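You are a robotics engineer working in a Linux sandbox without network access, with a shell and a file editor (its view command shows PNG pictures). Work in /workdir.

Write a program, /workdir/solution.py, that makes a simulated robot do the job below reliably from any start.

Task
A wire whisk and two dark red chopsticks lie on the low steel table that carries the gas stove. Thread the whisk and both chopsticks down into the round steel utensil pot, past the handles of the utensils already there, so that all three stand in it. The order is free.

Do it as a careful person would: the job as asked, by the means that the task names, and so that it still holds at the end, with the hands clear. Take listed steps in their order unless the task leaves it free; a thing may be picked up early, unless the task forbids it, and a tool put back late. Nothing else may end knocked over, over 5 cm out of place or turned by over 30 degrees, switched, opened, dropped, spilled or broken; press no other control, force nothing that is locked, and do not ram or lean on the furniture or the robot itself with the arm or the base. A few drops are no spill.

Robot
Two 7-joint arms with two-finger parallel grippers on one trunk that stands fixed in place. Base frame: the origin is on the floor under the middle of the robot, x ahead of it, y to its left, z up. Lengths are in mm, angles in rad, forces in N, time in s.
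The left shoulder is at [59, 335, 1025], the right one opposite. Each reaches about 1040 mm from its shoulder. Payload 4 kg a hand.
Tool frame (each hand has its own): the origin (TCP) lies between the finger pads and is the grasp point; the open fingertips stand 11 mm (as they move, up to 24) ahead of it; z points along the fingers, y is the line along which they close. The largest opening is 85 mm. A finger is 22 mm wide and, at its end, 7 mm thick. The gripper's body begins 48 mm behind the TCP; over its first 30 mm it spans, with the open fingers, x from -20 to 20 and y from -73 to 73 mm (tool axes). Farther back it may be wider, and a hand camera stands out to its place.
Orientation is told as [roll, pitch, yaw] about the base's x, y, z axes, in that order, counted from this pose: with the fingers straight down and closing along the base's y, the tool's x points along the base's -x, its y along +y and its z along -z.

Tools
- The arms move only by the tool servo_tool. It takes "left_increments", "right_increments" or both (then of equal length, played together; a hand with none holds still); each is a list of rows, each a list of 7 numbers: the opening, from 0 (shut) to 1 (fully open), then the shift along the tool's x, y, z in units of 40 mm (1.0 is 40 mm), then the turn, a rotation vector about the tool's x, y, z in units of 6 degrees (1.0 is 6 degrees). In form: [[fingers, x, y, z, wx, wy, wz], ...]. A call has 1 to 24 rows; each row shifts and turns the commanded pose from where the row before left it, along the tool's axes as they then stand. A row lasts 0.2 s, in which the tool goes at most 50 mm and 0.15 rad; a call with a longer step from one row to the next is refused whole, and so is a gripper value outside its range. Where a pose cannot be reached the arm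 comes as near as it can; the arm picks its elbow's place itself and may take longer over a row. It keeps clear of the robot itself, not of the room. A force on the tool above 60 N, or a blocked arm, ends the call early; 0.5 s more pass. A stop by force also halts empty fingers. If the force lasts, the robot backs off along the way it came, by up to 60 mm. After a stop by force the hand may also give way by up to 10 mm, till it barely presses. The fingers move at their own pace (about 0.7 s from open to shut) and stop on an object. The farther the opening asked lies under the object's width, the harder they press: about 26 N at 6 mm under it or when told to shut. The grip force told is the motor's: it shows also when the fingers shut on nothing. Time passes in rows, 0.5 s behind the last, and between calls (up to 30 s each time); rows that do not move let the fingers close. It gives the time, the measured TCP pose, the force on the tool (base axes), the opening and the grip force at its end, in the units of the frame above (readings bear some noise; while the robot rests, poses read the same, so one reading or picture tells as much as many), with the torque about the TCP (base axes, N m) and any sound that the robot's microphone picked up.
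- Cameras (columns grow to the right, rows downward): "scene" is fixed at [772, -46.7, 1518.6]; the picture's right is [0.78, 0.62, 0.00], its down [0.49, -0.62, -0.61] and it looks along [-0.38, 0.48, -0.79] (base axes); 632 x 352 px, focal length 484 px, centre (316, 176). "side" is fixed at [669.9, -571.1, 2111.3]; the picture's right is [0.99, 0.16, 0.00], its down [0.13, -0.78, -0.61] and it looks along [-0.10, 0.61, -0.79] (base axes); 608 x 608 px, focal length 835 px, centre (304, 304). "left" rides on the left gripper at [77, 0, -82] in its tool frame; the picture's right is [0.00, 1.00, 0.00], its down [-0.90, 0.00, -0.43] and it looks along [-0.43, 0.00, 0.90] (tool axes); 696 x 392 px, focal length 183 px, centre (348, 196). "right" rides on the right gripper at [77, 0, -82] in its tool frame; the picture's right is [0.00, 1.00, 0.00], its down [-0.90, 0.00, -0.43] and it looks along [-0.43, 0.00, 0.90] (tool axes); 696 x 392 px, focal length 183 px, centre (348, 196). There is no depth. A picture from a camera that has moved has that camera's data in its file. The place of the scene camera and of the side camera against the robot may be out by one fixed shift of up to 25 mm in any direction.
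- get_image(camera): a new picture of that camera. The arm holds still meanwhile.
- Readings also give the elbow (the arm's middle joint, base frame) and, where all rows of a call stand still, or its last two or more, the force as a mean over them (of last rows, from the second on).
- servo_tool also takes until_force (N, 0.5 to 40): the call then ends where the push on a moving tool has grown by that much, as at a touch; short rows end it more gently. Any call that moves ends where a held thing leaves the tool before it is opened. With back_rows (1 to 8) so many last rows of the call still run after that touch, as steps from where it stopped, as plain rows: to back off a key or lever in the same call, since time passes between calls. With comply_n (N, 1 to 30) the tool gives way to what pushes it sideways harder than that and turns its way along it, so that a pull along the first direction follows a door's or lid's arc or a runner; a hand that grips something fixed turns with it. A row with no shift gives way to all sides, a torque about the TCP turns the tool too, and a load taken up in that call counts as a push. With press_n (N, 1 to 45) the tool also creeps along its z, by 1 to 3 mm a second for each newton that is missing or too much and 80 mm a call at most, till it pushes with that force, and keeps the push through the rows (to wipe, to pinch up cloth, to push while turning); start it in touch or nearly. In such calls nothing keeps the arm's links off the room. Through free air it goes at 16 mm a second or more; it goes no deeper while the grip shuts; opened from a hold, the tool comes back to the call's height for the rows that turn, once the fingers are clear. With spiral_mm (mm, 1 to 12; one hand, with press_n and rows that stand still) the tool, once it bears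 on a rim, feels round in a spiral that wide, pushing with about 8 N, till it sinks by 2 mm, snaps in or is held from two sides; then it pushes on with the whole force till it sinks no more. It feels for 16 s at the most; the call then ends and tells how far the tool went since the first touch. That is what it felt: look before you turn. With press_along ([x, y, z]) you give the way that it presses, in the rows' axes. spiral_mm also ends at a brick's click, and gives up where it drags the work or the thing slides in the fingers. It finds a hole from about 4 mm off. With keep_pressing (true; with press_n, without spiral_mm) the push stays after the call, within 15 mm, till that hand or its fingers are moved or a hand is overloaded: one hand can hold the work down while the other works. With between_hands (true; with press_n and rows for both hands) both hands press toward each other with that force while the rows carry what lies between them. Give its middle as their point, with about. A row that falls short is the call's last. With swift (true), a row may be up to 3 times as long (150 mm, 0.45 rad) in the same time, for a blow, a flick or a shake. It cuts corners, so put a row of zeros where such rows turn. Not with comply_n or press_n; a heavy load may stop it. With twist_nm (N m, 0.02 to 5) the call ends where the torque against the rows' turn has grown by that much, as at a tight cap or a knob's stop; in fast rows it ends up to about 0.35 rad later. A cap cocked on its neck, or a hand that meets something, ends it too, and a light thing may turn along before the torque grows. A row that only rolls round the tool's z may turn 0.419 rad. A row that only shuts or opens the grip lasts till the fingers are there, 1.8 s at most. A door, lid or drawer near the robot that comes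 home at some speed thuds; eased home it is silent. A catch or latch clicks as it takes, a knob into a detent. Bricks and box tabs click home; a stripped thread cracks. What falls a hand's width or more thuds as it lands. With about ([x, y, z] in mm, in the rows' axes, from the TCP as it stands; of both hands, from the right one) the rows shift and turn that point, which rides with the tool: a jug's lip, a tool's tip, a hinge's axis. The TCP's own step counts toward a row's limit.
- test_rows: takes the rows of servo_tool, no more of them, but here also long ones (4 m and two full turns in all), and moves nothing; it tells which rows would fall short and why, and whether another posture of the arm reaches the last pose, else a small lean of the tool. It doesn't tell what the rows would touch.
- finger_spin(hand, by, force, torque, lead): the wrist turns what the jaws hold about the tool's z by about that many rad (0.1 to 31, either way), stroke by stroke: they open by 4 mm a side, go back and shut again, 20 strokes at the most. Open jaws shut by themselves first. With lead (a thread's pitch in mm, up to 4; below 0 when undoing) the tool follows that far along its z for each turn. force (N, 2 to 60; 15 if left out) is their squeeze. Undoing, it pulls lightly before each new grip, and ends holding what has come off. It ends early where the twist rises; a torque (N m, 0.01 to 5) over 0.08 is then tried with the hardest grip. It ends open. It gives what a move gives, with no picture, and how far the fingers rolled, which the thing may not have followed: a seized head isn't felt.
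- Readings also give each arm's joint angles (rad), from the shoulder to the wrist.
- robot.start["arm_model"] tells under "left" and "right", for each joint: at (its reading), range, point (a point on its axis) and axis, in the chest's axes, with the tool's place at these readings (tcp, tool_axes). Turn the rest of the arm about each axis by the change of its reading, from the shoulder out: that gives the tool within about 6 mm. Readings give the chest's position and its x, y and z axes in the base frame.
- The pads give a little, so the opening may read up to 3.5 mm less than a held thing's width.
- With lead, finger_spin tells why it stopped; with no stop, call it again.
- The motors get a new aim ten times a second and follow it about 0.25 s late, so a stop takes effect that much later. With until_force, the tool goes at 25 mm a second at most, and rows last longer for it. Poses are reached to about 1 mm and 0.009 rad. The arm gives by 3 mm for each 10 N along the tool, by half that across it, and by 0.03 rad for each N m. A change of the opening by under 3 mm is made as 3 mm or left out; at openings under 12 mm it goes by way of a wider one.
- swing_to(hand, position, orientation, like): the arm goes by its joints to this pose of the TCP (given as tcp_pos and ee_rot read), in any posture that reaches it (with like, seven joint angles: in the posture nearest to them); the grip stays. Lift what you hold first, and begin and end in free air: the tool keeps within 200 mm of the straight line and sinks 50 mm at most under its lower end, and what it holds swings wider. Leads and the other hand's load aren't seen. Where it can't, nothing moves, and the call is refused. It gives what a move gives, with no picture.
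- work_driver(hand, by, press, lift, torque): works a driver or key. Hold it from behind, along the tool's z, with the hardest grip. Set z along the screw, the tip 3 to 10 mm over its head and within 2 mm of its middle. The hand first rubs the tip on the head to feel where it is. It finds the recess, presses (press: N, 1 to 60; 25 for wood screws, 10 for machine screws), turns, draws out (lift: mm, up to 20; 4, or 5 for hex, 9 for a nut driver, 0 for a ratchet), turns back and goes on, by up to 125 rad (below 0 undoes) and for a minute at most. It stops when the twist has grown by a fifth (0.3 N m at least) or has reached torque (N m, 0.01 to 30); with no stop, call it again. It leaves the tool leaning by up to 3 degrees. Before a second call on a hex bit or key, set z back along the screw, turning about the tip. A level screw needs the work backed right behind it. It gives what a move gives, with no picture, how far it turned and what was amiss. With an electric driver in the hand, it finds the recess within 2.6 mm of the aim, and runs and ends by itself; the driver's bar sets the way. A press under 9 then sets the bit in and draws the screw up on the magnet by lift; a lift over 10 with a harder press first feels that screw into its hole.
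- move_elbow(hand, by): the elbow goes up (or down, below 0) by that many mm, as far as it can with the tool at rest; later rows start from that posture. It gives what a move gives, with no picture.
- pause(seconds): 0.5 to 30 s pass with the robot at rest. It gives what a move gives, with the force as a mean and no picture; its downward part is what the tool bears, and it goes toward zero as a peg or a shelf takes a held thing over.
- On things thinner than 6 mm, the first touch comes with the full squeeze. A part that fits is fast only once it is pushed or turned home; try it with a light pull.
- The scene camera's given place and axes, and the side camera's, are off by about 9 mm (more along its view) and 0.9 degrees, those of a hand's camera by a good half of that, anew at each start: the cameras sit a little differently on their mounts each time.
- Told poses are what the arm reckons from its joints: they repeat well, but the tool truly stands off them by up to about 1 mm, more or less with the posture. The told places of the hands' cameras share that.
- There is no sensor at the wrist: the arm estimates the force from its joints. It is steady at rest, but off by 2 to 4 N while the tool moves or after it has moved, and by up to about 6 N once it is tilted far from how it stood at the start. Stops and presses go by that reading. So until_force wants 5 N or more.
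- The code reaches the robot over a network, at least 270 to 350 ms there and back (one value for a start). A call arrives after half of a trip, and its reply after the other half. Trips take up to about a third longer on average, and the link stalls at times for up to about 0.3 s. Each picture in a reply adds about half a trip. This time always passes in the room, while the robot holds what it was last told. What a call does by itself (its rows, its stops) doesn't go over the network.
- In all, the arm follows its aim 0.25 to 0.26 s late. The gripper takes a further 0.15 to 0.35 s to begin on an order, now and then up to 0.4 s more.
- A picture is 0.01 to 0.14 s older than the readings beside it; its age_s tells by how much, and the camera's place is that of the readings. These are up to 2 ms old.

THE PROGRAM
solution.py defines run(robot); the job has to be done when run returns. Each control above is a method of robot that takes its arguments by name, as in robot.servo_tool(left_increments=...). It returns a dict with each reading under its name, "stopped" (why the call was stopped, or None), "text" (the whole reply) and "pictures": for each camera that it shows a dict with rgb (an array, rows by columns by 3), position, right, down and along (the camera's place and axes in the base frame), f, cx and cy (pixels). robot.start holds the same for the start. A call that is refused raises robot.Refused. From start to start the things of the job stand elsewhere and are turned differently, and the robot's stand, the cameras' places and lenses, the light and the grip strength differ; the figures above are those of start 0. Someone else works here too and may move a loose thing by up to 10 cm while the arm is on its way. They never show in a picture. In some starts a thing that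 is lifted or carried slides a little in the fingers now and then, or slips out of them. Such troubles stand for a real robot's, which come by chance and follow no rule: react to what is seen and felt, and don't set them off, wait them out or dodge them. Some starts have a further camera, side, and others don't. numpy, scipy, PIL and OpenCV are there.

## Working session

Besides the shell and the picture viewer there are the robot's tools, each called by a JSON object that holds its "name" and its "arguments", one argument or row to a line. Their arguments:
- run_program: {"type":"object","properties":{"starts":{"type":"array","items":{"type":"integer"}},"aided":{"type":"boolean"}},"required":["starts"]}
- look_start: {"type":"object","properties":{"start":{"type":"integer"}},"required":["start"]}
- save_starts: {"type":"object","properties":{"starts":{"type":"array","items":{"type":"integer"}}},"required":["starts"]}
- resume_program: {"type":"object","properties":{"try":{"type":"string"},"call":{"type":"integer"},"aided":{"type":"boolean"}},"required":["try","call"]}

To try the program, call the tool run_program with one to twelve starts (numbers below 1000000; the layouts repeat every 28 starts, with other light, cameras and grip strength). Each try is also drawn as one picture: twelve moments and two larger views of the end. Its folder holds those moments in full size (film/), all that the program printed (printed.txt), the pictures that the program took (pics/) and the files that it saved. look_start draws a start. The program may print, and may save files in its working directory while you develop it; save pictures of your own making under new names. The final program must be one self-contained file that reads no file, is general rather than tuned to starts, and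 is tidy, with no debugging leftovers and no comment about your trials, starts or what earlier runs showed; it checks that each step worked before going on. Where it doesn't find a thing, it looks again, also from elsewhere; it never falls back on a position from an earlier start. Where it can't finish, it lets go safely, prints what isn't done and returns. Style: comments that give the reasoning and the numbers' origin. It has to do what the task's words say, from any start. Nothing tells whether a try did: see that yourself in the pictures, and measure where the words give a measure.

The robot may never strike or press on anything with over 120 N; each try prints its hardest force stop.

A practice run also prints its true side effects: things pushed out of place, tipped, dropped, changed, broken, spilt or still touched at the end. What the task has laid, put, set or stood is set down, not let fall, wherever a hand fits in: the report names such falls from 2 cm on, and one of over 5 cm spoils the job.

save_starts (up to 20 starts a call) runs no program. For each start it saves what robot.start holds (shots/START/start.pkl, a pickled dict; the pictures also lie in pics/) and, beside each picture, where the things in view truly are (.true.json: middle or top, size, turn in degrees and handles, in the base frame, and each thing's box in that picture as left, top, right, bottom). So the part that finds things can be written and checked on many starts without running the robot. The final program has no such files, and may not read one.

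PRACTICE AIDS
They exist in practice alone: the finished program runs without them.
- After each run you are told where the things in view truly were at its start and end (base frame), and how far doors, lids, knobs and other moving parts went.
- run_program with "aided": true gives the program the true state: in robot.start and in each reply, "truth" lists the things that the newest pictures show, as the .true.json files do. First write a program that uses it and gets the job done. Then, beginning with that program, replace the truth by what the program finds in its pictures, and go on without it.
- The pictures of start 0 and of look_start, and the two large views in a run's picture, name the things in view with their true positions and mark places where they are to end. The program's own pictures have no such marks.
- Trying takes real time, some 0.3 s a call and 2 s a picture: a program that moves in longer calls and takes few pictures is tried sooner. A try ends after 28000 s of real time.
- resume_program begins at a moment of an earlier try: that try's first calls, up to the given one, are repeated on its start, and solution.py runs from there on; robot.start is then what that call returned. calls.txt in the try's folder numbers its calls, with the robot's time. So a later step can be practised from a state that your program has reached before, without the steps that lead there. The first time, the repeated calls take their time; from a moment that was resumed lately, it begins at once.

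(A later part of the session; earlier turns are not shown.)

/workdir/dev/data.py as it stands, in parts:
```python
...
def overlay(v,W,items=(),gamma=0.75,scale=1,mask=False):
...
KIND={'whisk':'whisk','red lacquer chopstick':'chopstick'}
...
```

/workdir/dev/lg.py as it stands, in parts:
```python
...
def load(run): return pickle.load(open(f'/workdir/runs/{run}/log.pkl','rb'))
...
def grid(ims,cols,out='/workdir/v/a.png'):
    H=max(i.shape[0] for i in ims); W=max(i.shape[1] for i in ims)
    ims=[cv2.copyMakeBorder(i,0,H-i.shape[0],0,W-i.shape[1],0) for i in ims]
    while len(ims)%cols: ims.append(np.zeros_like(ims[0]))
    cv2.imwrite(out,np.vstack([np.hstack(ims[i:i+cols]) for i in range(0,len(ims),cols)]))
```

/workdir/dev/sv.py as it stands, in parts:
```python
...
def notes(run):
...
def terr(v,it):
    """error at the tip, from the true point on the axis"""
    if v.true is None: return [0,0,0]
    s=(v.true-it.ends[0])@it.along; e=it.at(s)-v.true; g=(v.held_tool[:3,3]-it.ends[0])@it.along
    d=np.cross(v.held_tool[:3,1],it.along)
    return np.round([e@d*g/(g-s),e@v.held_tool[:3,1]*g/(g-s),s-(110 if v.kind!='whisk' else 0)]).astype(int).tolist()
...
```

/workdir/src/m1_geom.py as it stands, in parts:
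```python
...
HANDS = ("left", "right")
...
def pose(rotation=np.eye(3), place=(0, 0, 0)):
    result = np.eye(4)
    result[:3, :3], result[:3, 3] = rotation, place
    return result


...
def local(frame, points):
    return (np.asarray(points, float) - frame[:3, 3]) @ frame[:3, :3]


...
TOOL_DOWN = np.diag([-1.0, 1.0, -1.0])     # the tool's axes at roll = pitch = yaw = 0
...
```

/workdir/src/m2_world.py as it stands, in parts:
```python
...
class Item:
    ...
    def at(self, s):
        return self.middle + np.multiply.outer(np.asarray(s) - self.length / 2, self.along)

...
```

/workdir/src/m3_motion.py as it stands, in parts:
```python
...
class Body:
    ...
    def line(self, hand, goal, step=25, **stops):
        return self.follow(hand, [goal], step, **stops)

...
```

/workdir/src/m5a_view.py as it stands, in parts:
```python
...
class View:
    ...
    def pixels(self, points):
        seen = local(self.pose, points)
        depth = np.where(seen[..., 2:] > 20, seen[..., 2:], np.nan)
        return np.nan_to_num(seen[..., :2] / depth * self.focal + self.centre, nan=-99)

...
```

```bash
cd /workdir && cat src/m6_job*; cat dev/rec.py dev/sv.py dev/ed.py
```

```text
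# ---------------------------------------------------------------- the job

# Views of the bay in its frame: the camera's place, the point in the picture's middle, and the
# heading of the picture's top. The fingers hide the lower part of a picture, so the point lies
# at the near edge of what is wanted. The turns between them also show how the camera is mounted.
HIGH_VIEWS = [((-20, 130, 470), (150, 150, 0), 10),
              ((300, 200, 500), (330, 240, 0), 20),
              ((200, 300, 500), (250, 330, 0), -50)]
POT_VIEW = ((340, 230, 430), (330, 240, 0), 20)
TABLE_VIEWS = [((200, 240, 380), (200, 290, 0), -90),
               ((150, 190, 330), (70, 190, 0), 0),
               ((190, 80, 330), (190, 40, 0), 90)]
CORNER_VIEWS = [((-60, 80, 300), (20, 100, 0), 20),
                ((-40, 260, 380), (30, 250, 0), -20),
                ((400, 60, 400), (400, 60, 0), 10),
                ((380, 220, 480), (400, 260, 0), 0)]


def viewing(place, target, up):
    """The tool pose that puts the camera at a place and the target in its picture's middle."""
    sight = unit(np.subtract(target, place))
    return pose(axes(sight, np.cross(sight, up)), place) @ np.linalg.inv(CAMERA)


def lookouts(body, hand):
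    """Tool poses from which the other hand's camera has a clear sight of the item that a hand holds
    over the pot, and their costs: the mm of its swivel that one px stands for."""
    world, tool = body.world, body.tool(hand)
    item, target = body.held[hand].moved(tool), apply(world.pot, Z * 70)
    balls, tools, costs = hand_balls(body.width(hand)), [], []
    for bearing, distance, height in itertools.product(range(90, 271, 10), (260, 360, 480), (300, 390, 480)):
        place = target + world.bay[:3, :3] @ turn(Z, bearing) @ [distance, 0, height]
        aside = abs(unit((place - target) * [1, 1, 0]) @ tool[:3, 1])
        rays = np.linspace(item.at([0, 60, 120]), place, 30)[2:].reshape(-1, 3)
        in_hand = np.linalg.norm(local(tool, rays)[:, None] - balls[:, :3], axis=2) < balls[:, 3]
        hidden = (in_hand.any(1) | (world.distance(rays) < 0)).reshape(-1, 3).any(0).sum()
        if aside > 0.35 and hidden < 3:
            for off in (0, -25, 25, -45, 45):      # the picture is wide enough to look past the pot
                tools.append(viewing(place, place + turn(Z, off) @ (target - place), Z))
                costs.append(np.linalg.norm(place - item.middle) / 183 / aside + 2 * hidden + abs(off) / 100)
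    return tools, np.array(costs)


def kinds(items):
    return collections.Counter(item.kind for item in items)


class Job:
    def __init__(self, robot):
        self.robot, self.body = robot, Body(robot)
        self.world = None
        self.mounts = dict.fromkeys(HANDS, pose())      # each hand camera against its told place
        self.busy = None        # the hand that is out over the table
        self.lookout = None     # the other hand's pose while it watches that one
        self.done = collections.Counter()       # what stands in the pot, by kind

    # ------------------------------------------------------------ looking

    def look(self, hand):
        view = View(self.robot.get_image(camera=hand)["pictures"][hand], self.body.tool(hand), self.body.width(hand))
        view.pose = view.told @ self.mounts[hand]
        return view

    def rise(self, hand):
        """Straight up from the start, where a hand may hang right beside the wok's handle,
        till the fingers are 500 mm over the table or the wrist nears the hood."""
        body = self.body
        tool, wrist = body.tool(hand), np.array([(0, 0, z, 50) for z in (-230, -270, -310)])
        tools = along(tool, Z * (self.world.table + 500 - tool[2, 3]), 12)
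        q, arrived = body.arms[hand].inverse(tools, np.tile(body.joints(hand), (12, 1)))
        gaps = body.gap(hand, q, wrist, alone=True)
        clear = np.cumprod(arrived & (gaps >= min(gaps[0], 10))).sum()
        if clear > 1 and tools[-1, 2, 3] > tool[2, 3]:
            body.line(hand, tools[clear - 1], until_force=15)

    def park(self, hand):
        """Up before its own shoulder and off to the side, out of the other arm's way."""
        shoulder = self.body.arms[hand].shoulder
        side = np.sign(shoulder[1])
        options = list(itertools.product((20, 35, 50, 70, 90), (380, 450), (170, 60)))
        try:
            self.body.go(hand, [pose(turn(Z, 180 + side * heading) @ TOOL_DOWN,
                                     shoulder + turn(Z, side * heading) @ [reach, 0, height])
                                for heading, reach, height in options],
                         [abs(heading - 35) / 40 - height / 100 for heading, _, height in options])
        except Setback as setback:
            print("The %s arm stays where it is: %s." % (hand, setback))

    def use(self, hand):
        if self.busy == other(hand):
            self.park(self.busy)
        self.busy = hand

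    def tour(self, hand, stops):
        """Pictures from about these places, as far as the arm gets to them; it may stay back
        toward its shoulder and turn the picture. Open fingers hide the least."""
        self.use(hand)
        views, shoulder = [], local(self.world.bay, self.body.arms[hand].shoulder)
        options = list(itertools.product((0, -15, 15, -35, 35), (0, 45, 100, 170)))
        for place, target, heading in stops:
            back = unit((shoulder - place) * [1, 1, 0]) + 0.4 * Z
            try:
                self.body.go(hand, [self.world.bay @ viewing(place + back * off, target, turn(Z, heading + twist) @ X)
                                    for twist, off in options], [abs(twist) / 20 + off / 35 for twist, off in options])
            except Setback:
                continue
            if self.body.opening[hand] < FULL_OPENING:
                self.body.fingers(hand, FULL_OPENING)
            views.append(self.look(hand))
        return views

    def find_bay(self):
        """From the pictures of the start; failing that, from new ones with the hands a little higher."""
        body, pictures = self.body, self.robot.start["pictures"]
        for _ in range(3):
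            bay = rough_bay([View(picture, width=body.width(camera) if camera in HANDS else None)
                             for camera, picture in pictures.items()])
            if bay is not None:
                return bay
            for hand in HANDS:
                body.line(hand, shifted(body.tool(hand), 50 * Z), until_force=10)
            pictures = {camera: self.robot.get_image(camera=camera)["pictures"][camera] for camera in pictures}
        raise Setback("the table beside the stove was not found")

    def find_room(self):
        """Each hand in turn looks at the bay, first from above all that may stand in it. Its
        views tell how its camera is mounted, and then place the furniture to about 2 mm."""
        body = self.body
        world = self.world = body.world = World(self.find_bay())
        middle = apply(world.bay, (300, 200, 300))
        order = sorted(HANDS, key=lambda hand: np.linalg.norm(body.arms[hand].shoulder - middle))
        for hand in order:
            self.rise(hand)
        self.busy, exact = order[1], []
        for hand in order + order[:1]:      # the nearer hand has a second go if its first gave too little
            if hand in body.hands:
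                continue
            views = self.tour(hand, HIGH_VIEWS)
            if world.pot is None:
                if not views or not place_furniture(world, views):
                    continue
                world.doubt = 12
            views += self.tour(hand, [POT_VIEW] + TABLE_VIEWS)
            if len(views) < 4:
                continue
            self.mounts[hand] = mount_error(views)
            for view in views:
                view.pose = view.told @ self.mounts[hand]
            if place_furniture(world, exact + views):
                world.doubt, exact = 0, exact + views
                body.hands.append(hand)
        if not body.hands:
            raise Setback("the utensil pot was not found")

    def missing(self, lying=()):
        """The kinds of what neither stands in the pot nor is among these lying items."""
        return list((WANTED - self.done - kinds(lying)).elements())

    def survey(self):
        """Finds what lies on the table; where something is unaccounted for, it also looks into
        the corners, and then with the other hand."""
        world, views = self.world, []
        hands = sorted(self.body.hands, key=lambda hand: hand != self.busy)
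        for hand, stops in [(hand, stops) for hand in hands for stops in (TABLE_VIEWS, CORNER_VIEWS)]:
            views += self.tour(hand, stops)
            if len(views) < 2:
                continue
            if not furniture_in_place(world, views):
                place_furniture(world, views + self.tour(hand, HIGH_VIEWS))
            world.lying = find_lying(world, views)
            if not self.missing(world.lying):
                break
        self.done &= WANTED - kinds(world.lying)        # what lies on the table is not in the pot

    # ------------------------------------------------------------ at the table

    def come_to(self, hand, q, item, opening):
        """Travels to the start of the way in and looks again from there, since somebody may
        have moved the item. Gives the shift from where it was thought to lie to where it lies."""
        self.use(hand)
        self.body.fingers(hand, opening)
        self.body.travel(hand, q)
        shift = lying_shift(self.world, self.look(hand), item)
        if shift is None:
            raise Setback("the %s is no longer where it was" % item.kind)
        return shift

    def reach_down(self, hand, tool, ease):
        """Along the fingers to a pose at the table. The table's height is known to about 2 mm
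        only, so for a thin thing the fingertips feel for it and then ease off by some mm."""
        body, ahead = self.body, tool[:3, 2]
        body.line(hand, shifted(tool, -APPROACH * ahead))
        if body.feel(hand, shifted(tool, -8 * ahead), 8, step=15) > 3:
            raise Setback("something is in the way down")
        over_edge = local(self.world.bay, apply(tool, Z * fingertip(0)))[0] < 0
        if not ease or over_edge:
            body.feel(hand, tool, 5)
            return
        left = body.feel(hand, shifted(tool, 7 * ahead), 5, expected=10, step=2)
        if not 1 < left < 12:
            raise Setback("the table is not where it was seen")
        body.line(hand, shifted(body.tool(hand), Z * ease))

    def back_out(self, hand, tool):
        """Back along the fingers to the start of the way in to a pose; tells whether it was stopped."""
        now = self.body.tool(hand)
        left = APPROACH + (now[:3, 3] - tool[:3, 3]) @ now[:3, 2]
        return self.body.line(hand, shifted(now, -left * now[:3, 2]), step=15)

    def nudge(self, item, hand, q, tool, push):
        """Pushes an item away from what keeps the hand from it; the next survey shows the outcome."""
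        shift = self.come_to(hand, q, item, 0.0)
        try:
            self.reach_down(hand, shift @ tool, 1.3 if item.kind == "chopstick" else 0)
            self.body.feel(hand, shifted(self.body.tool(hand), shift[:3, :3] @ push), 8, step=4)
        finally:
            self.back_out(hand, shifted(shift @ tool, push))

    def pick(self, item, hand, q, tool, in_hand):
        """Shuts the fingers on an item; their opening tells whether they have it."""
        body, opening = self.body, OPENINGS[item.kind]
        tool = self.come_to(hand, q, item, opening) @ tool
        try:
            self.reach_down(hand, tool, 0.6 if item.kind == "chopstick" else 0)
            body.fingers(hand, 0.0)
            low, high = (30, 58) if item.kind == "whisk" else (4, 8)
            if not low < body.width(hand) < high:
                raise Setback("the fingers shut to %.1f mm on the %s" % (body.width(hand), item.kind))
        except Setback:
            body.fingers(hand, opening)
            self.back_out(hand, tool)
            raise
        body.held[hand] = in_hand.moved(np.linalg.inv(body.tool(hand)) @ tool)
        self.world.lying.remove(item)

    def way_up(self, hand):
        """Straight up where that is clear, which keeps the item over the table; else back along the fingers."""
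        tool = self.body.tool(hand)
        gaps = self.world.gap(along(tool, APPROACH * Z), self.body.balls(hand), ("table",))
        return Z if gaps.min() >= min(gaps[0], GRIP_ROOM) - 1 else -tool[:3, 2]

    def lay_back(self, hand, gripped, up):
        """Lays the held item down where it was taken, or failing that on what is under it. If it
        has swivelled, its end meets the table first, and the repeated pushes turn it flat again."""
        body = self.body
        droop = max(self.world.table - apply(gripped, body.held[hand].ends[0])[2], 0)
        try:
            if not body.lost(hand):
                body.go(hand, [shifted(gripped, up * (droop + 50))])
                body.feel(hand, gripped, 8, expected=3)
        except Setback:
            if not body.lost(hand):
                body.feel(hand, shifted(body.tool(hand), -500 * Z), 6)
        touched = not body.lost(hand)
        self.let_go(hand)
        if touched:
            self.back_out(hand, body.tool(hand))

    def let_go(self, hand):
        item, self.body.held[hand] = self.body.held[hand], None
        self.body.fingers(hand, OPENINGS[item.kind])

    # ------------------------------------------------------------ at the pot

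    def measure(self, hand):
        """The other hand looks at the held item, which may have slid and swivelled between the pads,
        and at the pot. Tells how far the item's lower end has strayed."""
        body, before, watcher = self.body, self.body.held[hand], other(hand)
        for _ in range(3):
            if body.lost(hand):
                raise Setback("the %s slipped out of the fingers" % before.kind)
            if self.lookout is None:
                tools, costs = lookouts(body, hand)
                self.lookout = body.tool(watcher)
                body.go(watcher, tools, costs + body.tried(np.array(tools)), room=20)
                self.lookout = body.tool(watcher)
            view, tool = self.look(watcher), body.tool(hand)
            seen, score = held_item(view, tool, before.moved(tool))
            if score > 0.1:
                body.held[hand] = seen.moved(np.linalg.inv(tool))
                return np.linalg.norm(body.held[hand].ends[0] - before.ends[0])
            body.failed.append(self.lookout)
            self.lookout = None
        raise Setback("the %s does not show in the hand" % before.kind)

    def hover(self, hand, slot):
        """Brings the held item over the pot's mouth; gives the tool pose that stands it in the slot,
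        or None if the hand does not get there."""
        body = self.body
        for _ in range(4):
            before = body.held[hand]
            plan = plan_setting(body, hand, before, slot, body.joints(hand))
            if plan is None:
                return None
            body.travel(hand, plan[1])
            if self.measure(hand) < 20:
                # What is left is made up for by a shift, for which the plan has room.
                return shifted(plan[2], apply(plan[2], before.ends[0]) - apply(plan[2], body.held[hand].ends[0]))
        return None

    def lower(self, hand, tool, way):
        """Feels the held item down a way of shifts from a pose, and on for the floor, in case the
        item has slid up. Gives the height over that pose at which it touched, or was seen to stray."""
        body, up = self.body, self.world.pot[:3, :3] @ SLOT_AXIS
        body.line(hand, shifted(tool, way[0]))
        if (body.feel(hand, shifted(tool, way[1]), 5) < 3 and self.measure(hand) < 15
                and body.feel(hand, shifted(tool, way[2]), 5) < 3):
            body.feel(hand, shifted(tool, -25 * up), 5, expected=33)
        return (body.tool(hand)[:3, 3] - tool[:3, 3]) @ up

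    def set_in(self, hand):
        """Stands the held item on the pot's floor and lets go. Where a handle blocks the way,
        it comes out again and tries the next slot."""
        body, world = self.body, self.world
        kind, up, touches = body.held[hand].kind, world.pot[:3, :3] @ SLOT_AXIS, []
        for slot in SLOTS[kind]:
            tool = self.hover(hand, slot)
            if tool is None:
                continue
            way = descent(world, kind, slot)
            height = self.lower(hand, tool, way)
            # Two touches at one height are the floor too: the item has slid down in the fingers.
            if height < 12 or height < 35 and any(abs(height - touch) < 3 for touch in touches):
                break
            if body.lost(hand) and height < POT_RIM - 20:       # it slipped out inside the pot
                break
            touches.append(height)
            body.follow(hand, [shifted(tool, step) for step in way[2::-1] if step @ up > height], 15)
            self.measure(hand)
        else:
            raise Setback("the %s found no way down to the pot's floor" % kind)
        body.line(hand, shifted(body.tool(hand), up))
        self.let_go(hand)
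        now = body.tool(hand)
        body.line(hand, shifted(now, -60 * now[:3, 2]), step=10)
        world.standing.append(STANDING[kind])
        self.done[kind] += 1

    # ------------------------------------------------------------ the whole job

    def transfer(self, item, hand, *plan):
        self.pick(item, hand, *plan)
        gripped, up = self.body.tool(hand), self.way_up(hand)
        try:
            self.body.line(hand, shifted(gripped, APPROACH * up), step=15)
            self.set_in(hand)
        finally:
            if self.lookout is not None:
                self.lookout = None
                self.park(other(hand))
            if self.body.held[hand] is not None:
                self.lay_back(hand, gripped, up)

    def next_step(self):
        """The whisk goes first, while the gap in the pot is still wide. Gives (action, item, plan) or None."""
        for kind in PROFILES:
            for action, planner in ((self.transfer, plan_pick), (self.nudge, plan_nudge)):
                for item in self.world.lying:
                    plan = item.kind == kind and planner(self.body, item)
                    if plan:
                        return action, item, plan
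        return None

    def work(self):
        """Every round begins with a new survey, so that whatever was moved, missed or has slipped
        out is taken from where it now lies."""
        self.find_room()
        idle = 0
        for _ in range(20):
            self.survey()
            step = self.next_step()
            if step is None:
                idle += 1
                if idle == 2 or not self.missing():
                    break
                continue
            action, item, plan = step
            try:
                action(item, *plan)
            except Setback as setback:
                print("Looking again: %s." % setback)
                self.body.failed.append(plan[2])


def run(robot):
    job = Job(robot)
    try:
        job.work()
    except (Setback, robot.Refused) as trouble:
        print("Stopped: %s." % trouble)
    if job.busy:
        job.park(job.busy)
    missing = job.missing()
    print("Not set into the pot: %s." % ", ".join(missing) if missing else "All three stand in the pot.")


import pickle, time, traceback
class Rec:
    def __init__(s,r):
        s.r=r; s.start=r.start; s.Refused=r.Refused; s.log=[('start',{},r.start)]
    def __getattr__(s,name):
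        f=getattr(s.r,name)
        def call(**kw):
            rep=f(**kw); s.log.append((name,kw,rep))
            if name!='get_image':
                h=kw.get('hand') or ('left' if 'left_increments' in kw else 'right')
                if rep.get('stopped') and 'as much as was asked' not in rep['stopped']:
                    print('  #%d'%(len(s.log)-1),name[:5],h[0],'t%.0f'%rep['t'],np.round(rep[h+'_tcp_pos'],1).tolist(),'F',np.round(rep[h+'_force']).astype(int).tolist(),'w',rep[h+'_width'],kw.get('until_force',''),(rep.get('stopped') or '')[:90])
            return rep
        return call
JOB=[]; NOTES=[]
def _n(): return '#%d'%(len(JOB[0].robot.log)-1)
def _it(x): return '%s%s'%(x.kind[:2],local(JOB[0].world.bay,x.ends)[:,:2].round().astype(int).tolist())
def _held(x): return 'p%.1f y%.1f tip%s'%(np.degrees(np.arcsin(-x.along[2])),np.degrees(np.arcsin(-x.along[1])),x.ends[0].round().astype(int).tolist())
def _fr(f): return '(%.1f %.1f %.1f|%.1f)'%(*f[:3,3],np.degrees(np.arctan2(f[1,0],f[0,0])))
def _wrap(name,show,cls=None,before=False):
    f=getattr(cls,name) if cls else globals()[name]
    def g(*a,**k):
        if before: print(_n(),name,show(None,*a))
        r=f(*a,**k)
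        if not before: print(_n(),name,show(r,*a))
        return r
    setattr(cls,name,g) if cls else globals().__setitem__(name,g)
_init=Job.__init__
def _i(s,r): _init(s,r); JOB[:]=[s]
Job.__init__=_i
_wrap('place_furniture',lambda r,w,v:'%s n%d '%(r,len(v))+(' '.join([_fr(w.bay),_fr(np.linalg.inv(w.bay)@w.block),_fr(np.linalg.inv(w.bay)@w.pot)]) if r else ''))
_wrap('find_lying',lambda r,w,v:'n%d '%len(v)+' '.join(map(_it,r)))
_wrap('lying_shift',lambda r,w,v,it:None if r is None else (np.cross(it.along,apply(r,it.ends)-it.ends)[:,2]).round(1).tolist())
def _hi(r,v,tool,it):
    J=JOB[0]; J.robot.get_image(camera=J.busy)
    NOTES.append(dict(prior=it.ends,got=r[0].ends,kind=it.kind,tool=tool,pose=v.pose,pot=J.world.pot,hand=J.busy,i=len(J.robot.log)-2,mount=J.mounts[J.busy]))
    return '%s -> %s %.2f w%.1f foot%s'%(_held(it.moved(np.linalg.inv(tool))),_held(r[0].moved(np.linalg.inv(tool))),r[1],J.body.width(J.busy),local(J.world.pot,r[0].ends[0]).round().astype(int).tolist())
_wrap('held_item',_hi)
_wrap('lower',lambda r,*a:'%.1f'%r,Job)
for _k in ('pick','nudge'): _wrap(_k,lambda r,s,it,h,*a:_it(it)+' '+h,Job,True)
_wrap('lay_back',lambda *a:'',Job,True)
_run=run
def run(robot):
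    import sys
    out=sys.stdout; sys.stdout=open('trace.txt','w',buffering=1)
    r=Rec(robot)
    try: _run(r)
    except Exception: print(traceback.format_exc())
    finally:
        pickle.dump(r.log,open('log.pkl','wb')); pickle.dump(NOTES,open('notes.pkl','wb'))
        print('calls',len(r.log),'t',[x[2]['t'] for x in r.log if 't' in x[2]][-1],'cpu %.0f'%time.process_time())
        sys.stdout=out
from data import *
def notes(run):
    L=load(run); out=[]
    for n in pickle.load(open(f'/workdir/runs/{run}/notes.pkl','rb')):
        i=n['i']; r=[x[2] for x in L[:i] if 'left_width' in x[2]][-1]; h=n['hand']; o=other(h)
        v=View(pic(L,i),None,r[o+'_width']); v.pose=n['pose']; v.i=i; v.run=run; v.note=n; v.kind=n['kind']
        v.prior=Item(v.kind,*n['prior']); v.got=Item(v.kind,*n['got']); v.held_tool=n['tool']; v.w=r[h+'_width']
        v.own=View(pic(L,i+1),n['tool'],v.w); v.own.pose=v.own.told@n['mount']
        T=[t for j in (i,i+1) for t in L[j][2].get('truth',[]) if KIND.get(t['name'])==v.kind]
        t=min(T,key=lambda t:np.linalg.norm(t['centre']-v.got.middle)) if T else None
        v.t=t
        if t is None: v.true=None
        elif v.kind=='whisk': v.true=np.array(t['handles'][0])
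        else: v.true=np.array(t['centre'])
        out.append(v)
    return out
def terr(v,it):
    """error at the tip, from the true point on the axis"""
    if v.true is None: return [0,0,0]
    s=(v.true-it.ends[0])@it.along; e=it.at(s)-v.true; g=(v.held_tool[:3,3]-it.ends[0])@it.along
    d=np.cross(v.held_tool[:3,1],it.along)
    return np.round([e@d*g/(g-s),e@v.held_tool[:3,1]*g/(g-s),s-(110 if v.kind!='whisk' else 0)]).astype(int).tolist()
if __name__=='__main__':
    ims=[]
    for run in sys.argv[1:]:
        for v in notes(run):
            print(run,v.i,v.kind[:2],terr(v,v.got))
            im=overlay(v,None,scale=2)
            for s in (0,60,120,180): cv2.circle(im,tuple((v.pixels(v.got.at(s))*2+.5).round().astype(int).tolist()),2,(0,255,0),-1)
            c=(v.pixels(v.got.at(70))*2).round().astype(int); im=cv2.copyMakeBorder(im,200,200,200,200,0)[c[1]+60:c[1]+340,c[0]+100:c[0]+300]
            cv2.putText(im,'%s %d'%(run[9:],v.i),(2,15),0,.5,(0,0,255)); ims.append(im)
    grid(ims[:35],7)
def sub(f,a,b):
    s=open('/workdir/src/'+f).read(); assert s.count(a)==1,(f,a,s.count(a)); open('/workdir/src/'+f,'w').write(s.replace(a,b))
```

```bash
cd /workdir && ls runs | tail -12; cat dev/data.py dev/lg.py; for s in 0 14 15 17; do echo == $s; grep -E "held_item|lower|pick|Look|calls" runs/015_start$s/trace.txt; done; cd dev; python sv.py 015_start0 015_start14 015_start15 015_start17
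```

```text
013_start0
013_start1
014_start0
014_start10
014_start14
014_start15
014_start7
014_start9
015_start0
015_start14
015_start15
015_start17
from off import *
from lg import *
import os
G=load_src(['m1_geom.py','m2_world.py','m3_motion.py','m4_plan.py','m5a_view.py']+[m for m in ['m5b_room.py','m5c_items.py','m6_job.py'] if os.path.exists('/workdir/src/'+m)]); globals().update(G)
RUNS=['009_start1','011_start2','011_start3','011_start4','012_start3','012_start5','012_start6','012_start8','012_start11','012_start13','012_start17']
NEW=sorted(os.path.basename(os.path.dirname(f)) for f in glob.glob('/workdir/runs/*/trace.txt'))
def views(run):
    L=load(run); out=[]; last=L[0][2]
    for i,(n,kw,rep) in enumerate(L):
        if 'left_tcp_pos' in rep: last=rep
        for c,p in rep.get('pictures',{}).items():
            v=View(p,None,last[c+'_width'] if c in HANDS else None); v.cam=c; v.i=i; v.truth=rep.get('truth'); v.reading=last
            if c in HANDS:
                v.width=last[c+'_width']; v.tool=pose(Rotation.from_euler('xyz',last[c+'_ee_rot']).as_matrix()@TOOL_DOWN,last[c+'_tcp_pos'])
            out.append(v)
    return out
def world(run): return true_world(G,truth(int(run.split('start')[1])))
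def calibrated(run,redo=False):
    V=views(run); f=f'/workdir/v/mount_{run}.pkl'
    if redo or not os.path.exists(f):
        pickle.dump({h:mount_error([v for v in V if v.cam==h and v.width>84 and v.i>2][:7]) for h in HANDS},open(f,'wb'))
    M=pickle.load(open(f,'rb'))
    for v in V:
        if v.cam in M: v.pose=v.told@M[v.cam]
    return V,M
def fm(M): return np.degrees(Rotation.from_matrix(M[:3,:3]).as_rotvec()).round(2).tolist(),M[:3,3].round(1).tolist()
def overlay(v,W,items=(),gamma=0.75,scale=1,mask=False):
    im=(255*(cv2.cvtColor(v.rgb,cv2.COLOR_RGB2BGR)/255.)**gamma).astype(np.uint8)
    if mask: im[v.free==0]=im[v.free==0]//2+np.array([60,0,60],np.uint8)
    im=cv2.resize(im,None,fx=scale,fy=scale,interpolation=cv2.INTER_CUBIC)
    def dots(P,c):
        for p in v.pixels(P):
            if 0<=p[0]<v.rgb.shape[1] and 0<=p[1]<v.rgb.shape[0]: cv2.circle(im,tuple(int(round((x+.5)*scale-.5)) for x in p),0 if scale<2 else 1,c,-1)
    if W is not None:
        for E,F,c in ((BAY,W.bay,(0,255,0)),(BLOCK,W.block,(255,255,0)),(POT,W.pot,(0,255,255))):
            dots(apply(F,E.points),c)
    for it in items: dots(it.ends,(255,0,255))
    cv2.putText(im,'%s %d'%(getattr(v,'cam',''),getattr(v,'i',0)),(5,15),0,.5,(0,0,255))
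    return im
KIND={'whisk':'whisk','red lacquer chopstick':'chopstick'}
def true_items(T,up=False):
    out={}
    for t in T:
        k=KIND.get(t['name'])
        if k and t['foot_top_z'][1]<760: out[tuple(t['centre'])]=Item.lying(k,np.array(t['centre']),np.radians(t['yaw']+(0 if k=='whisk' else 180)),680)
    res=[]
    for it in out.values():
        if all(r.kind!=it.kind or np.linalg.norm(r.middle-it.middle)>3 for r in res): res.append(it)
    return res
def surveys(run):
    """groups of three consecutive open-hand views"""
    V,M=calibrated(run); out=[]; cur=[]
    for v in V:
        if v.cam in HANDS and v.width>80 and v.i>8:
            if cur and cur[-1].cam!=v.cam: out.append(cur); cur=[]
            cur.append(v)
        elif v.cam in HANDS and cur: out.append(cur); cur=[]
    if cur: out.append(cur)
    return [g[-3:] for g in out]
def err(A,B,at=(0,0,0)):
    E=np.linalg.inv(A)@B
    return '(%5.1f %5.1f %5.1f |%5.1f)'%(*(apply(E,at)-at),np.degrees(np.arctan2(E[1,0],E[0,0])))
YOFF=0
def held(run):
    """(view, true item in base frame, lower end first)"""
    V,M=calibrated(run); out=[]; L=load(run)
    for v in V:
        if v.cam not in HANDS or not (3<v.width<8 or 30<v.width<55) or v.i<30: continue
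        kind='whisk' if v.width>20 else 'chopstick'
        T=[t for t in v.truth if KIND.get(t['name'])==kind]
        for j in (1,2):
            if v.i+j<len(L) and L[v.i+j][0]=='get_image': T+=[t for t in L[v.i+j][2]['truth'] if KIND.get(t['name'])==kind]
        T=[t for t in T if np.linalg.norm(local(v.tool,t['centre'])-[55,0,40])<80]
        if not T: continue
        t=min(T,key=lambda t:abs(local(v.tool,t['centre'])[1])); c=np.array(t['centre'])
        if kind=='whisk':
            j=max(j for j in range(v.i) if L[j][0]=='servo_tool' and v.cam+'_increments' in L[j][1] and L[j][1][v.cam+'_increments'][0]==[0.0]*7)
            Rg=Rotation.from_euler('xyz',L[j][2][v.cam+'_ee_rot']).as_matrix()@TOOL_DOWN
            B=axes(c-t['handles'][0],v.tool[:3,:3]@Rg.T@Z)   # x: up, z: along
            hp=np.array(t['handles'][0]); c=c-7.3*B[:,0]+YOFF*B[:,1]
        a=unit(c-t['handles'][0]) if kind=='whisk' else unit(apply(v.tool,[-7,0,20.5])-c)
        l=PROFILES[kind][0][-1]
        out.append((v,Item(kind,c-a*l/2,c+a*l/2)))
    return out
import pickle,numpy as np,cv2,sys
def load(run): return pickle.load(open(f'/workdir/runs/{run}/log.pkl','rb'))
def pic(L,i): return list(L[i][2]['pictures'].values())[0]
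def bgr(p,gamma=0.75): return (255*(cv2.cvtColor(p['rgb'],cv2.COLOR_RGB2BGR)/255.)**gamma).astype(np.uint8)
def grid(ims,cols,out='/workdir/v/a.png'):
    H=max(i.shape[0] for i in ims); W=max(i.shape[1] for i in ims)
    ims=[cv2.copyMakeBorder(i,0,H-i.shape[0],0,W-i.shape[1],0) for i in ims]
    while len(ims)%cols: ims.append(np.zeros_like(ims[0]))
    cv2.imwrite(out,np.vstack([np.hstack(ims[i:i+cols]) for i in range(0,len(ims),cols)]))
== 0
#79 pick wh[[14, 388], [200, 167]] left
Looking again: the whisk is no longer where it was.
#103 pick wh[[27, 363], [215, 143]] left
Looking again: a swing ended early: stopped (left hand): the held thing left the tool; the commanded pose is now the measured one.
#146 pick wh[[153, -3], [26, 256]] left
Looking again: a swing ended early: the hand is empty.
#183 pick wh[[119, -7], [33, 269]] left
#200 held_item p12.1 y0.2 tip[195, 0, 52] -> p8.2 y0.2 tip[199, 0, 43] 0.26 w44.5 foot[-19, 16, 179]
#204 held_item p8.2 y0.2 tip[199, 0, 43] -> p11.8 y0.2 tip[198, 0, 59] 0.23 w44.5 foot[4, 26, 125]
#205 lower 127.5
#207 held_item p11.8 y0.2 tip[198, 0, 59] -> p9.8 y0.2 tip[196, 0, 46] 0.23 w44.5 foot[-7, 22, 182]
#212 held_item p9.8 y0.2 tip[196, 0, 46] -> p10.1 y0.2 tip[197, 0, 47] 0.24 w44.5 foot[-11, 19, 179]
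#216 held_item p10.1 y0.2 tip[197, 0, 47] -> p10.4 y0.2 tip[197, 0, 47] 0.23 w44.5 foot[-8, 21, 129]
#220 lower -3.1
#242 pick ch[[20, 131], [240, 131]] left
#261 held_item p10.1 y0.0 tip[184, 1, 56] -> p11.8 y0.0 tip[179, 1, 63] 0.69 w6.0 foot[-14, 3, 182]
#265 held_item p11.8 y0.0 tip[179, 1, 63] -> p11.7 y0.0 tip[179, 1, 63] 0.71 w6.0 foot[-23, 3, 130]
#268 lower 3.8
#315 pick ch[[20, 53], [238, 77]] left
#341 held_item p10.2 y-0.3 tip[184, -1, 57] -> p10.8 y-0.3 tip[192, -1, 61] 0.72 w6.0 foot[-21, 1, 171]
#345 held_item p10.8 y-0.3 tip[192, -1, 61] -> p10.7 y-0.3 tip[193, -1, 61] 0.69 w6.0 foot[-22, 2, 128]
#349 lower -8.7
calls 380 t 896.4 cpu 73
== 14
#76 pick wh[[330, 265], [42, 280]] right
#99 held_item p12.0 y-0.1 tip[194, 0, 52] -> p15.2 y-0.1 tip[195, 0, 63] 0.21 w42.3 foot[-1, 22, 175]
#103 held_item p15.2 y-0.1 tip[195, 0, 63] -> p11.2 y-0.1 tip[197, 0, 50] 0.19 w42.3 foot[-21, 16, 133]
#107 lower -12.8
#128 pick ch[[21, 132], [241, 131]] right
#145 held_item p10.2 y0.3 tip[183, 1, 55] -> p10.1 y0.3 tip[178, 1, 52] 0.57 w6.1 foot[-23, 2, 186]
#149 held_item p10.1 y0.3 tip[178, 1, 52] -> p10.4 y0.3 tip[175, 1, 53] 0.54 w6.1 foot[-21, 2, 132]
#152 lower 4.6
#194 pick ch[[20, 53], [239, 77]] right
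#211 held_item p-0.3 y0.1 tip[187, 0, 19] -> p0.7 y0.1 tip[215, 1, 22] 0.58 w6.1 foot[-22, -2, 152]
#216 held_item p0.7 y0.1 tip[215, 1, 22] -> p2.5 y0.1 tip[221, 1, 27] 0.56 w6.1 foot[-19, 4, 173]
#220 held_item p2.5 y0.1 tip[221, 1, 27] -> p1.3 y0.1 tip[217, 1, 25] 0.55 w6.1 foot[-22, 1, 134]
#224 lower -24.8
calls 250 t 604.8 cpu 52
== 15
#109 pick wh[[278, 278], [-11, 290]] right
#127 held_item p12.0 y-0.0 tip[195, 0, 52] -> p13.8 y-0.0 tip[193, 0, 55] 0.24 w44.4 foot[-6, 21, 180]
#131 held_item p13.8 y-0.0 tip[193, 0, 55] -> p14.9 y-0.0 tip[193, 0, 58] 0.17 w44.4 foot[-9, 20, 128]
#135 lower -3.3
#156 pick ch[[20, 131], [240, 132]] right
#177 held_item p9.8 y0.1 tip[184, 1, 55] -> p9.7 y0.1 tip[178, 1, 52] 0.57 w6.0 foot[-24, 3, 187]
#181 held_item p9.7 y0.1 tip[178, 1, 52] -> p9.6 y0.1 tip[173, 1, 51] 0.55 w6.0 foot[-23, 3, 134]
#184 lower 5.7
#229 pick ch[[269, 70], [49, 78]] right
#248 held_item p9.8 y0.1 tip[185, 0, 54] -> p9.3 y0.1 tip[209, 1, 57] 0.57 w6.0 foot[-26, -1, 157]
#253 held_item p9.3 y0.1 tip[209, 1, 57] -> p11.0 y0.1 tip[207, 1, 60] 0.58 w6.0 foot[-18, 4, 180]
#257 held_item p11.0 y0.1 tip[207, 1, 60] -> p8.9 y0.1 tip[211, 1, 55] 0.50 w6.0 foot[-27, 0, 127]
#261 lower -24.7
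calls 286 t 666.9 cpu 50
== 17
#60 pick wh[[20, 346], [305, 297]] right
Looking again: the fingers shut to 0.0 mm on the whisk.
#94 pick wh[[64, 292], [339, 203]] right
#111 held_item p12.1 y-0.0 tip[185, 0, 51] -> p11.6 y-0.0 tip[187, 0, 50] 0.21 w40.7 foot[-12, 20, 179]
#115 held_item p11.6 y-0.0 tip[187, 0, 50] -> p11.5 y-0.0 tip[185, 0, 46] 0.21 w40.7 foot[-12, 18, 133]
#119 lower -4.0
#144 pick ch[[20, 132], [240, 131]] right
Looking again: the chopstick is no longer where it was.
#164 pick ch[[19, 131], [239, 131]] right
#182 held_item p0.0 y-0.1 tip[188, 0, 22] -> p1.4 y-0.1 tip[211, 0, 21] 0.46 w6.0 foot[-26, -2, 158]
#187 held_item p1.4 y-0.1 tip[211, 0, 21] -> p1.7 y-0.1 tip[213, 0, 20] 0.46 w6.0 foot[-24, 1, 178]
#191 held_item p1.7 y-0.1 tip[213, 0, 20] -> p0.4 y-0.1 tip[215, 0, 18] 0.45 w6.0 foot[-25, 2, 128]
#195 lower -23.8
#245 pick ch[[397, 63], [177, 83]] right
#264 held_item p9.9 y0.0 tip[184, 0, 55] -> p10.2 y0.0 tip[181, 0, 55] 0.49 w6.0 foot[-22, 1, 183]
#268 held_item p10.2 y0.0 tip[181, 0, 55] -> p10.1 y0.0 tip[179, 0, 53] 0.52 w6.0 foot[-23, 2, 132]
#271 lower 4.1
calls 297 t 714.3 cpu 54
015_start0 200 wh [-6, -2, 69]
015_start0 204 wh [13, -2, 71]
015_start0 207 wh [-4, -3, 68]
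015_start0 212 wh [-3, -1, 68]
015_start0 216 wh [-4, -2, 68]
015_start0 261 ch [6, 1, -3]
015_start0 265 ch [4, 2, -4]
015_start0 341 ch [1, -2, 9]
015_start0 345 ch [3, -1, 10]
015_start14 99 wh [-3, -3, 75]
015_start14 103 wh [-14, -3, 75]
015_start14 145 ch [-6, 1, -5]
015_start14 149 ch [-3, 0, -7]
015_start14 211 ch [-7, 1, 28]
015_start14 216 ch [-7, 1, 33]
015_start14 220 ch [-4, 1, 29]
015_start15 127 wh [-2, 1, 67]
015_start15 131 wh [1, 1, 68]
015_start15 177 ch [-6, 2, -6]
015_start15 181 ch [-7, 2, -10]
015_start15 248 ch [-2, 2, 25]
015_start15 253 ch [-4, 2, 26]
015_start15 257 ch [-3, 2, 28]
015_start17 111 wh [-1, -3, 69]
015_start17 115 wh [-7, -4, 67]
015_start17 182 ch [-9, 0, 23]
015_start17 187 ch [-12, 3, 25]
015_start17 191 ch [-11, 1, 28]
015_start17 264 ch [-3, 0, -4]
015_start17 268 ch [-5, 1, -6]
```

```bash
cd /workdir/dev && cat > sv2.py <<'E'
from sv import *
ims=[]
for run in sys.argv[1:]:
    for v in notes(run):
        if v.kind!='chopstick': continue
        S=4
        im=overlay(v,None,scale=S)
        e=terr(v,v.got)
        for s in (0,220): cv2.circle(im,tuple((v.pixels(v.got.at(s))*S+1.5).round().astype(int).tolist()),3,(0,255,0),-1)
        for s in (0,220): cv2.circle(im,tuple((v.pixels(v.got.at(s+e[2]))*S+1.5).round().astype(int).tolist()),5,(255,255,0),1)
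        c=(v.pixels(v.got.at(100))*S).round().astype(int); im=cv2.copyMakeBorder(im,300,300,300,300,0)[c[1]+80:c[1]+520,c[0]+180:c[0]+420]
        cv2.putText(im,'%s %d %d'%(run[9:],v.i,e[2]),(2,15),0,.5,(0,0,255)); ims.append(im)
grid(ims[::2][:12],6)
E
python sv2.py 015_start14 015_start15 015_start17 015_start0
```

```text
(no output)
```

View /workdir/v/a.png

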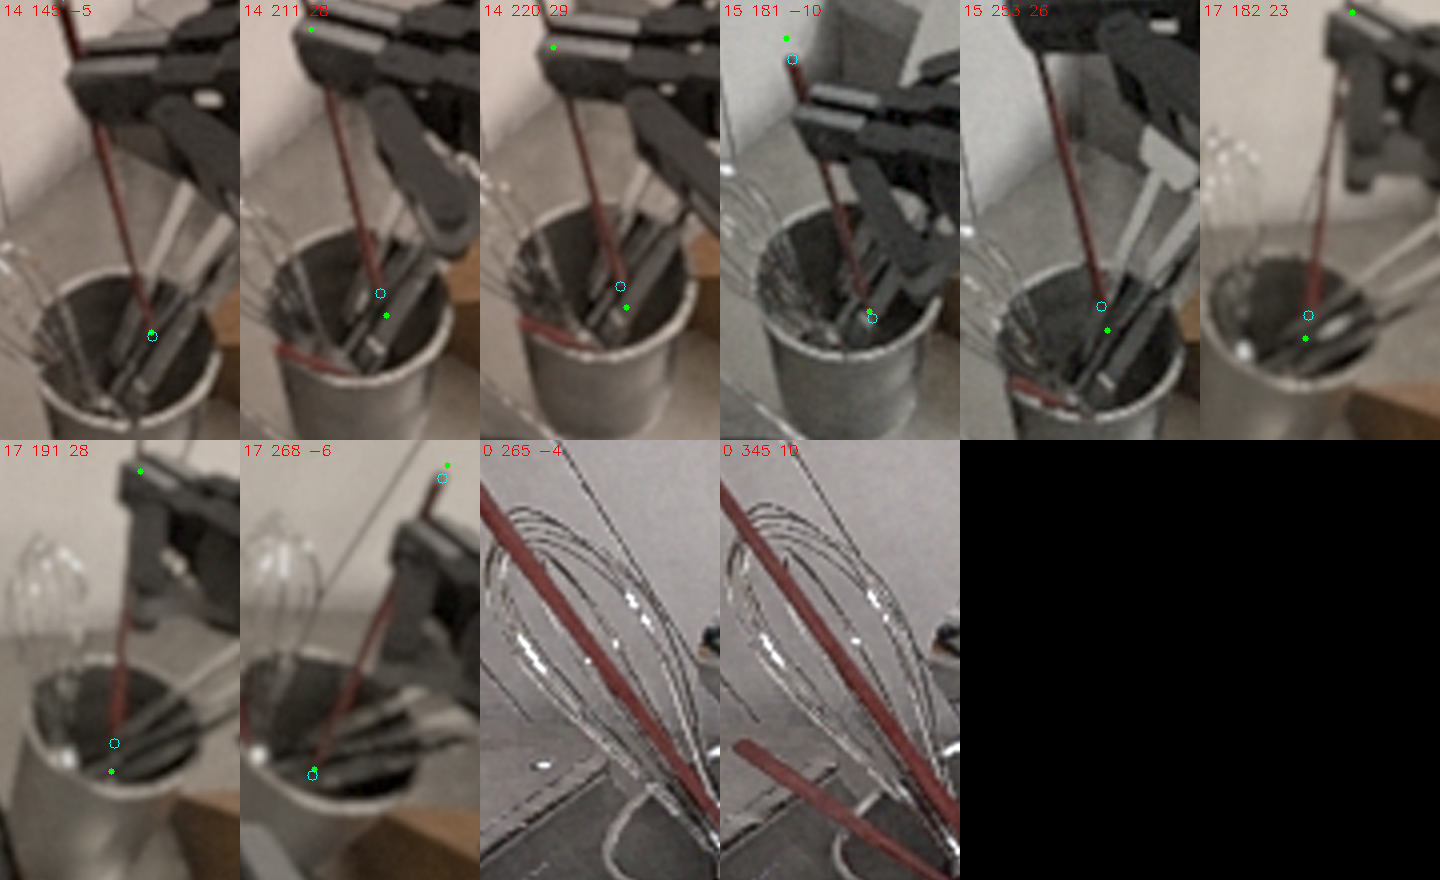

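```bash
cd /workdir/dev && cat slip.py; cat tr.py; ls /workdir/runs | tr '\n' ' '; cat /workdir/runs/015_start0/printed.txt | head -20; ls /workdir/runs/015_start0
```

```text
from lg import *
import sys
L=load(sys.argv[1])
for i in range(int(sys.argv[2]),int(sys.argv[3])):
    if i>=len(L): break
    n,kw,rep=L[i]
    if n=='get_image':
        print(i,n,kw,[(t['name'][:8],t['centre'],t.get('yaw')) for t in rep.get('truth',[]) if 'chop' in t['name'] or 'whisk' in t['name']]); continue
    h=kw.get('hand') or ('left' if 'left_increments' in kw else 'right')
    rows=kw.get(h+'_increments')
    print(i,n[:5],h,'t',rep['t'],rep[h+'_tcp_pos'],'F',rep[h+'_force'],'w',rep[h+'_width'],'gf',rep[h+'_gripper_force'],len(rows) if rows else '',np.round(rows[0],2).tolist() if rows else '',(rep.get('stopped') or '')[:50], [s for s in rep['text'].split('\n') if 'sound' in s.lower() or 'heard' in s.lower()])
from data import *
run=sys.argv[1]; L=load(run); W=world(run)
for i in range(int(sys.argv[2]),min(len(L),int(sys.argv[3]))):
    n,kw,rep=L[i]
    if n=='get_image':
        print(i,'img',kw['camera'],[(t['name'][:7],local(W.bay,t.get('centre',t.get('top'))).round().astype(int).tolist()) for t in rep.get('truth',[]) if any(k in t['name'] for k in ('chop','whisk','steel utensil pot'))]); continue
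    h=kw.get('hand') or ('left' if 'left_increments' in kw else 'right')
    rows=kw.get(h+'_increments')
    print(i,n[:5],h[0],'t%.0f'%rep['t'],local(W.bay,rep[h+'_tcp_pos']).round(1).tolist(),'F',np.round(rep[h+'_force']@W.bay[:3,:3],1).tolist(),'w',rep[h+'_width'],'gf',rep[h+'_gripper_force'],len(rows) if rows else '',kw.get('until_force',''),(rep.get('stopped') or '')[:60], rep.get('sound') or rep.get('sounds') or '')
003_start1 004_start1 005_start1 006_start1 007_start1 008_start1 008_start12 009_start1 010_start1 011_start2 011_start3 011_start4 012_start0 012_start11 012_start13 012_start17 012_start3 012_start5 012_start6 012_start8 013_start0 013_start1 014_start0 014_start10 014_start14 014_start15 014_start7 014_start9 015_start0 015_start14 015_start15 015_start17 calls.txt
film
film.png
log.pkl
notes.pkl
pics
printed.txt
solution.py
trace.txt
```

```bash
cd /workdir/dev && cat > sl2.py <<'E'
from data import *
for run in sys.argv[1:]:
    L=load(run); last=L[0][2]; line=[]; 
    for i,(n,kw,rep) in enumerate(L):
        if 'left_tcp_pos' in rep: last=rep
        for h in HANDS:
            w=last[h+'_width']
            if n=='get_image' and last[h+'_gripper_force']>5 and 3<w<58:
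                tool=pose(Rotation.from_euler('xyz',last[h+'_ee_rot']).as_matrix()@TOOL_DOWN,last[h+'_tcp_pos'])
                k='whisk' if w>20 else 'chopstick'
                T=[local(tool,t['centre']) for t in rep.get('truth',[]) if KIND.get(t['name'])==k]
                T=[t for t in T if np.linalg.norm(t-[60,0,30])<80]
                if T:
                    t=min(T,key=lambda t:abs(t[1])); s='%s%s'%(k[0],t.round().astype(int).tolist())
                    if not line or line[-1][1]!=s: line.append((i,s))
    print(run,' '.join('%d:%s'%x for x in line).replace(', ',','))
E
python sl2.py 012_start0 013_start0 014_start0 014_start14 014_start15 015_start0 015_start14 015_start15 015_start17 014_start7
```

```text
012_start0 
013_start0 98:w[21,4,45] 102:w[29,3,35] 116:w[28,3,35]
014_start0 95:w[35,3,43] 99:w[29,4,45] 103:w[29,3,45] 149:c[76,0,36] 155:c[77,0,35] 160:c[77,0,36] 218:c[76,0,36] 223:c[76,0,41] 228:c[76,1,41]
014_start14 91:w[51,0,16] 98:w[41,0,27] 104:w[35,5,33] 132:c[75,0,38] 138:c[75,1,37] 144:c[70,-1,54] 150:c[70,0,54] 156:c[67,-1,60] 162:c[68,-1,60] 168:c[63,1,67] 170:c[65,0,67] 203:c[67,0,34] 207:c[67,0,35] 213:c[68,0,35] 269:c[77,0,23] 277:c[77,-1,23] 283:c[78,0,22]
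014_start15 117:w[35,-1,43] 141:w[52,-6,13] 146:w[51,-6,13] 152:w[51,-5,13] 183:c[76,0,37] 187:c[75,0,36] 193:c[74,-1,37] 247:c[74,1,35] 252:c[74,-1,36] 258:c[74,-1,35]
015_start0 200:w[50,-2,26] 205:w[49,-2,26] 207:w[49,-2,25] 212:w[49,-3,26] 216:w[50,-2,26] 261:c[75,0,39] 265:c[76,0,39] 341:c[75,0,38] 345:c[75,0,37]
015_start14 99:w[46,-1,18] 103:w[45,-1,18] 145:c[74,1,36] 211:c[78,0,23] 220:c[79,0,23]
015_start15 127:w[50,-5,17] 131:w[50,-5,16] 177:c[74,0,37] 181:c[74,-1,37] 248:c[75,0,36] 249:c[74,0,35]
015_start17 111:w[41,-4,15] 182:c[77,0,21] 264:c[76,0,37]
014_start7 87:w[51,4,3] 91:w[51,2,3] 97:w[51,4,4] 160:c[72,0,51] 172:c[72,1,50] 198:c[90,0,58] 204:c[91,1,59] 210:c[91,0,59] 212:c[91,-1,58] 216:c[91,0,59] 222:c[92,0,58]
```

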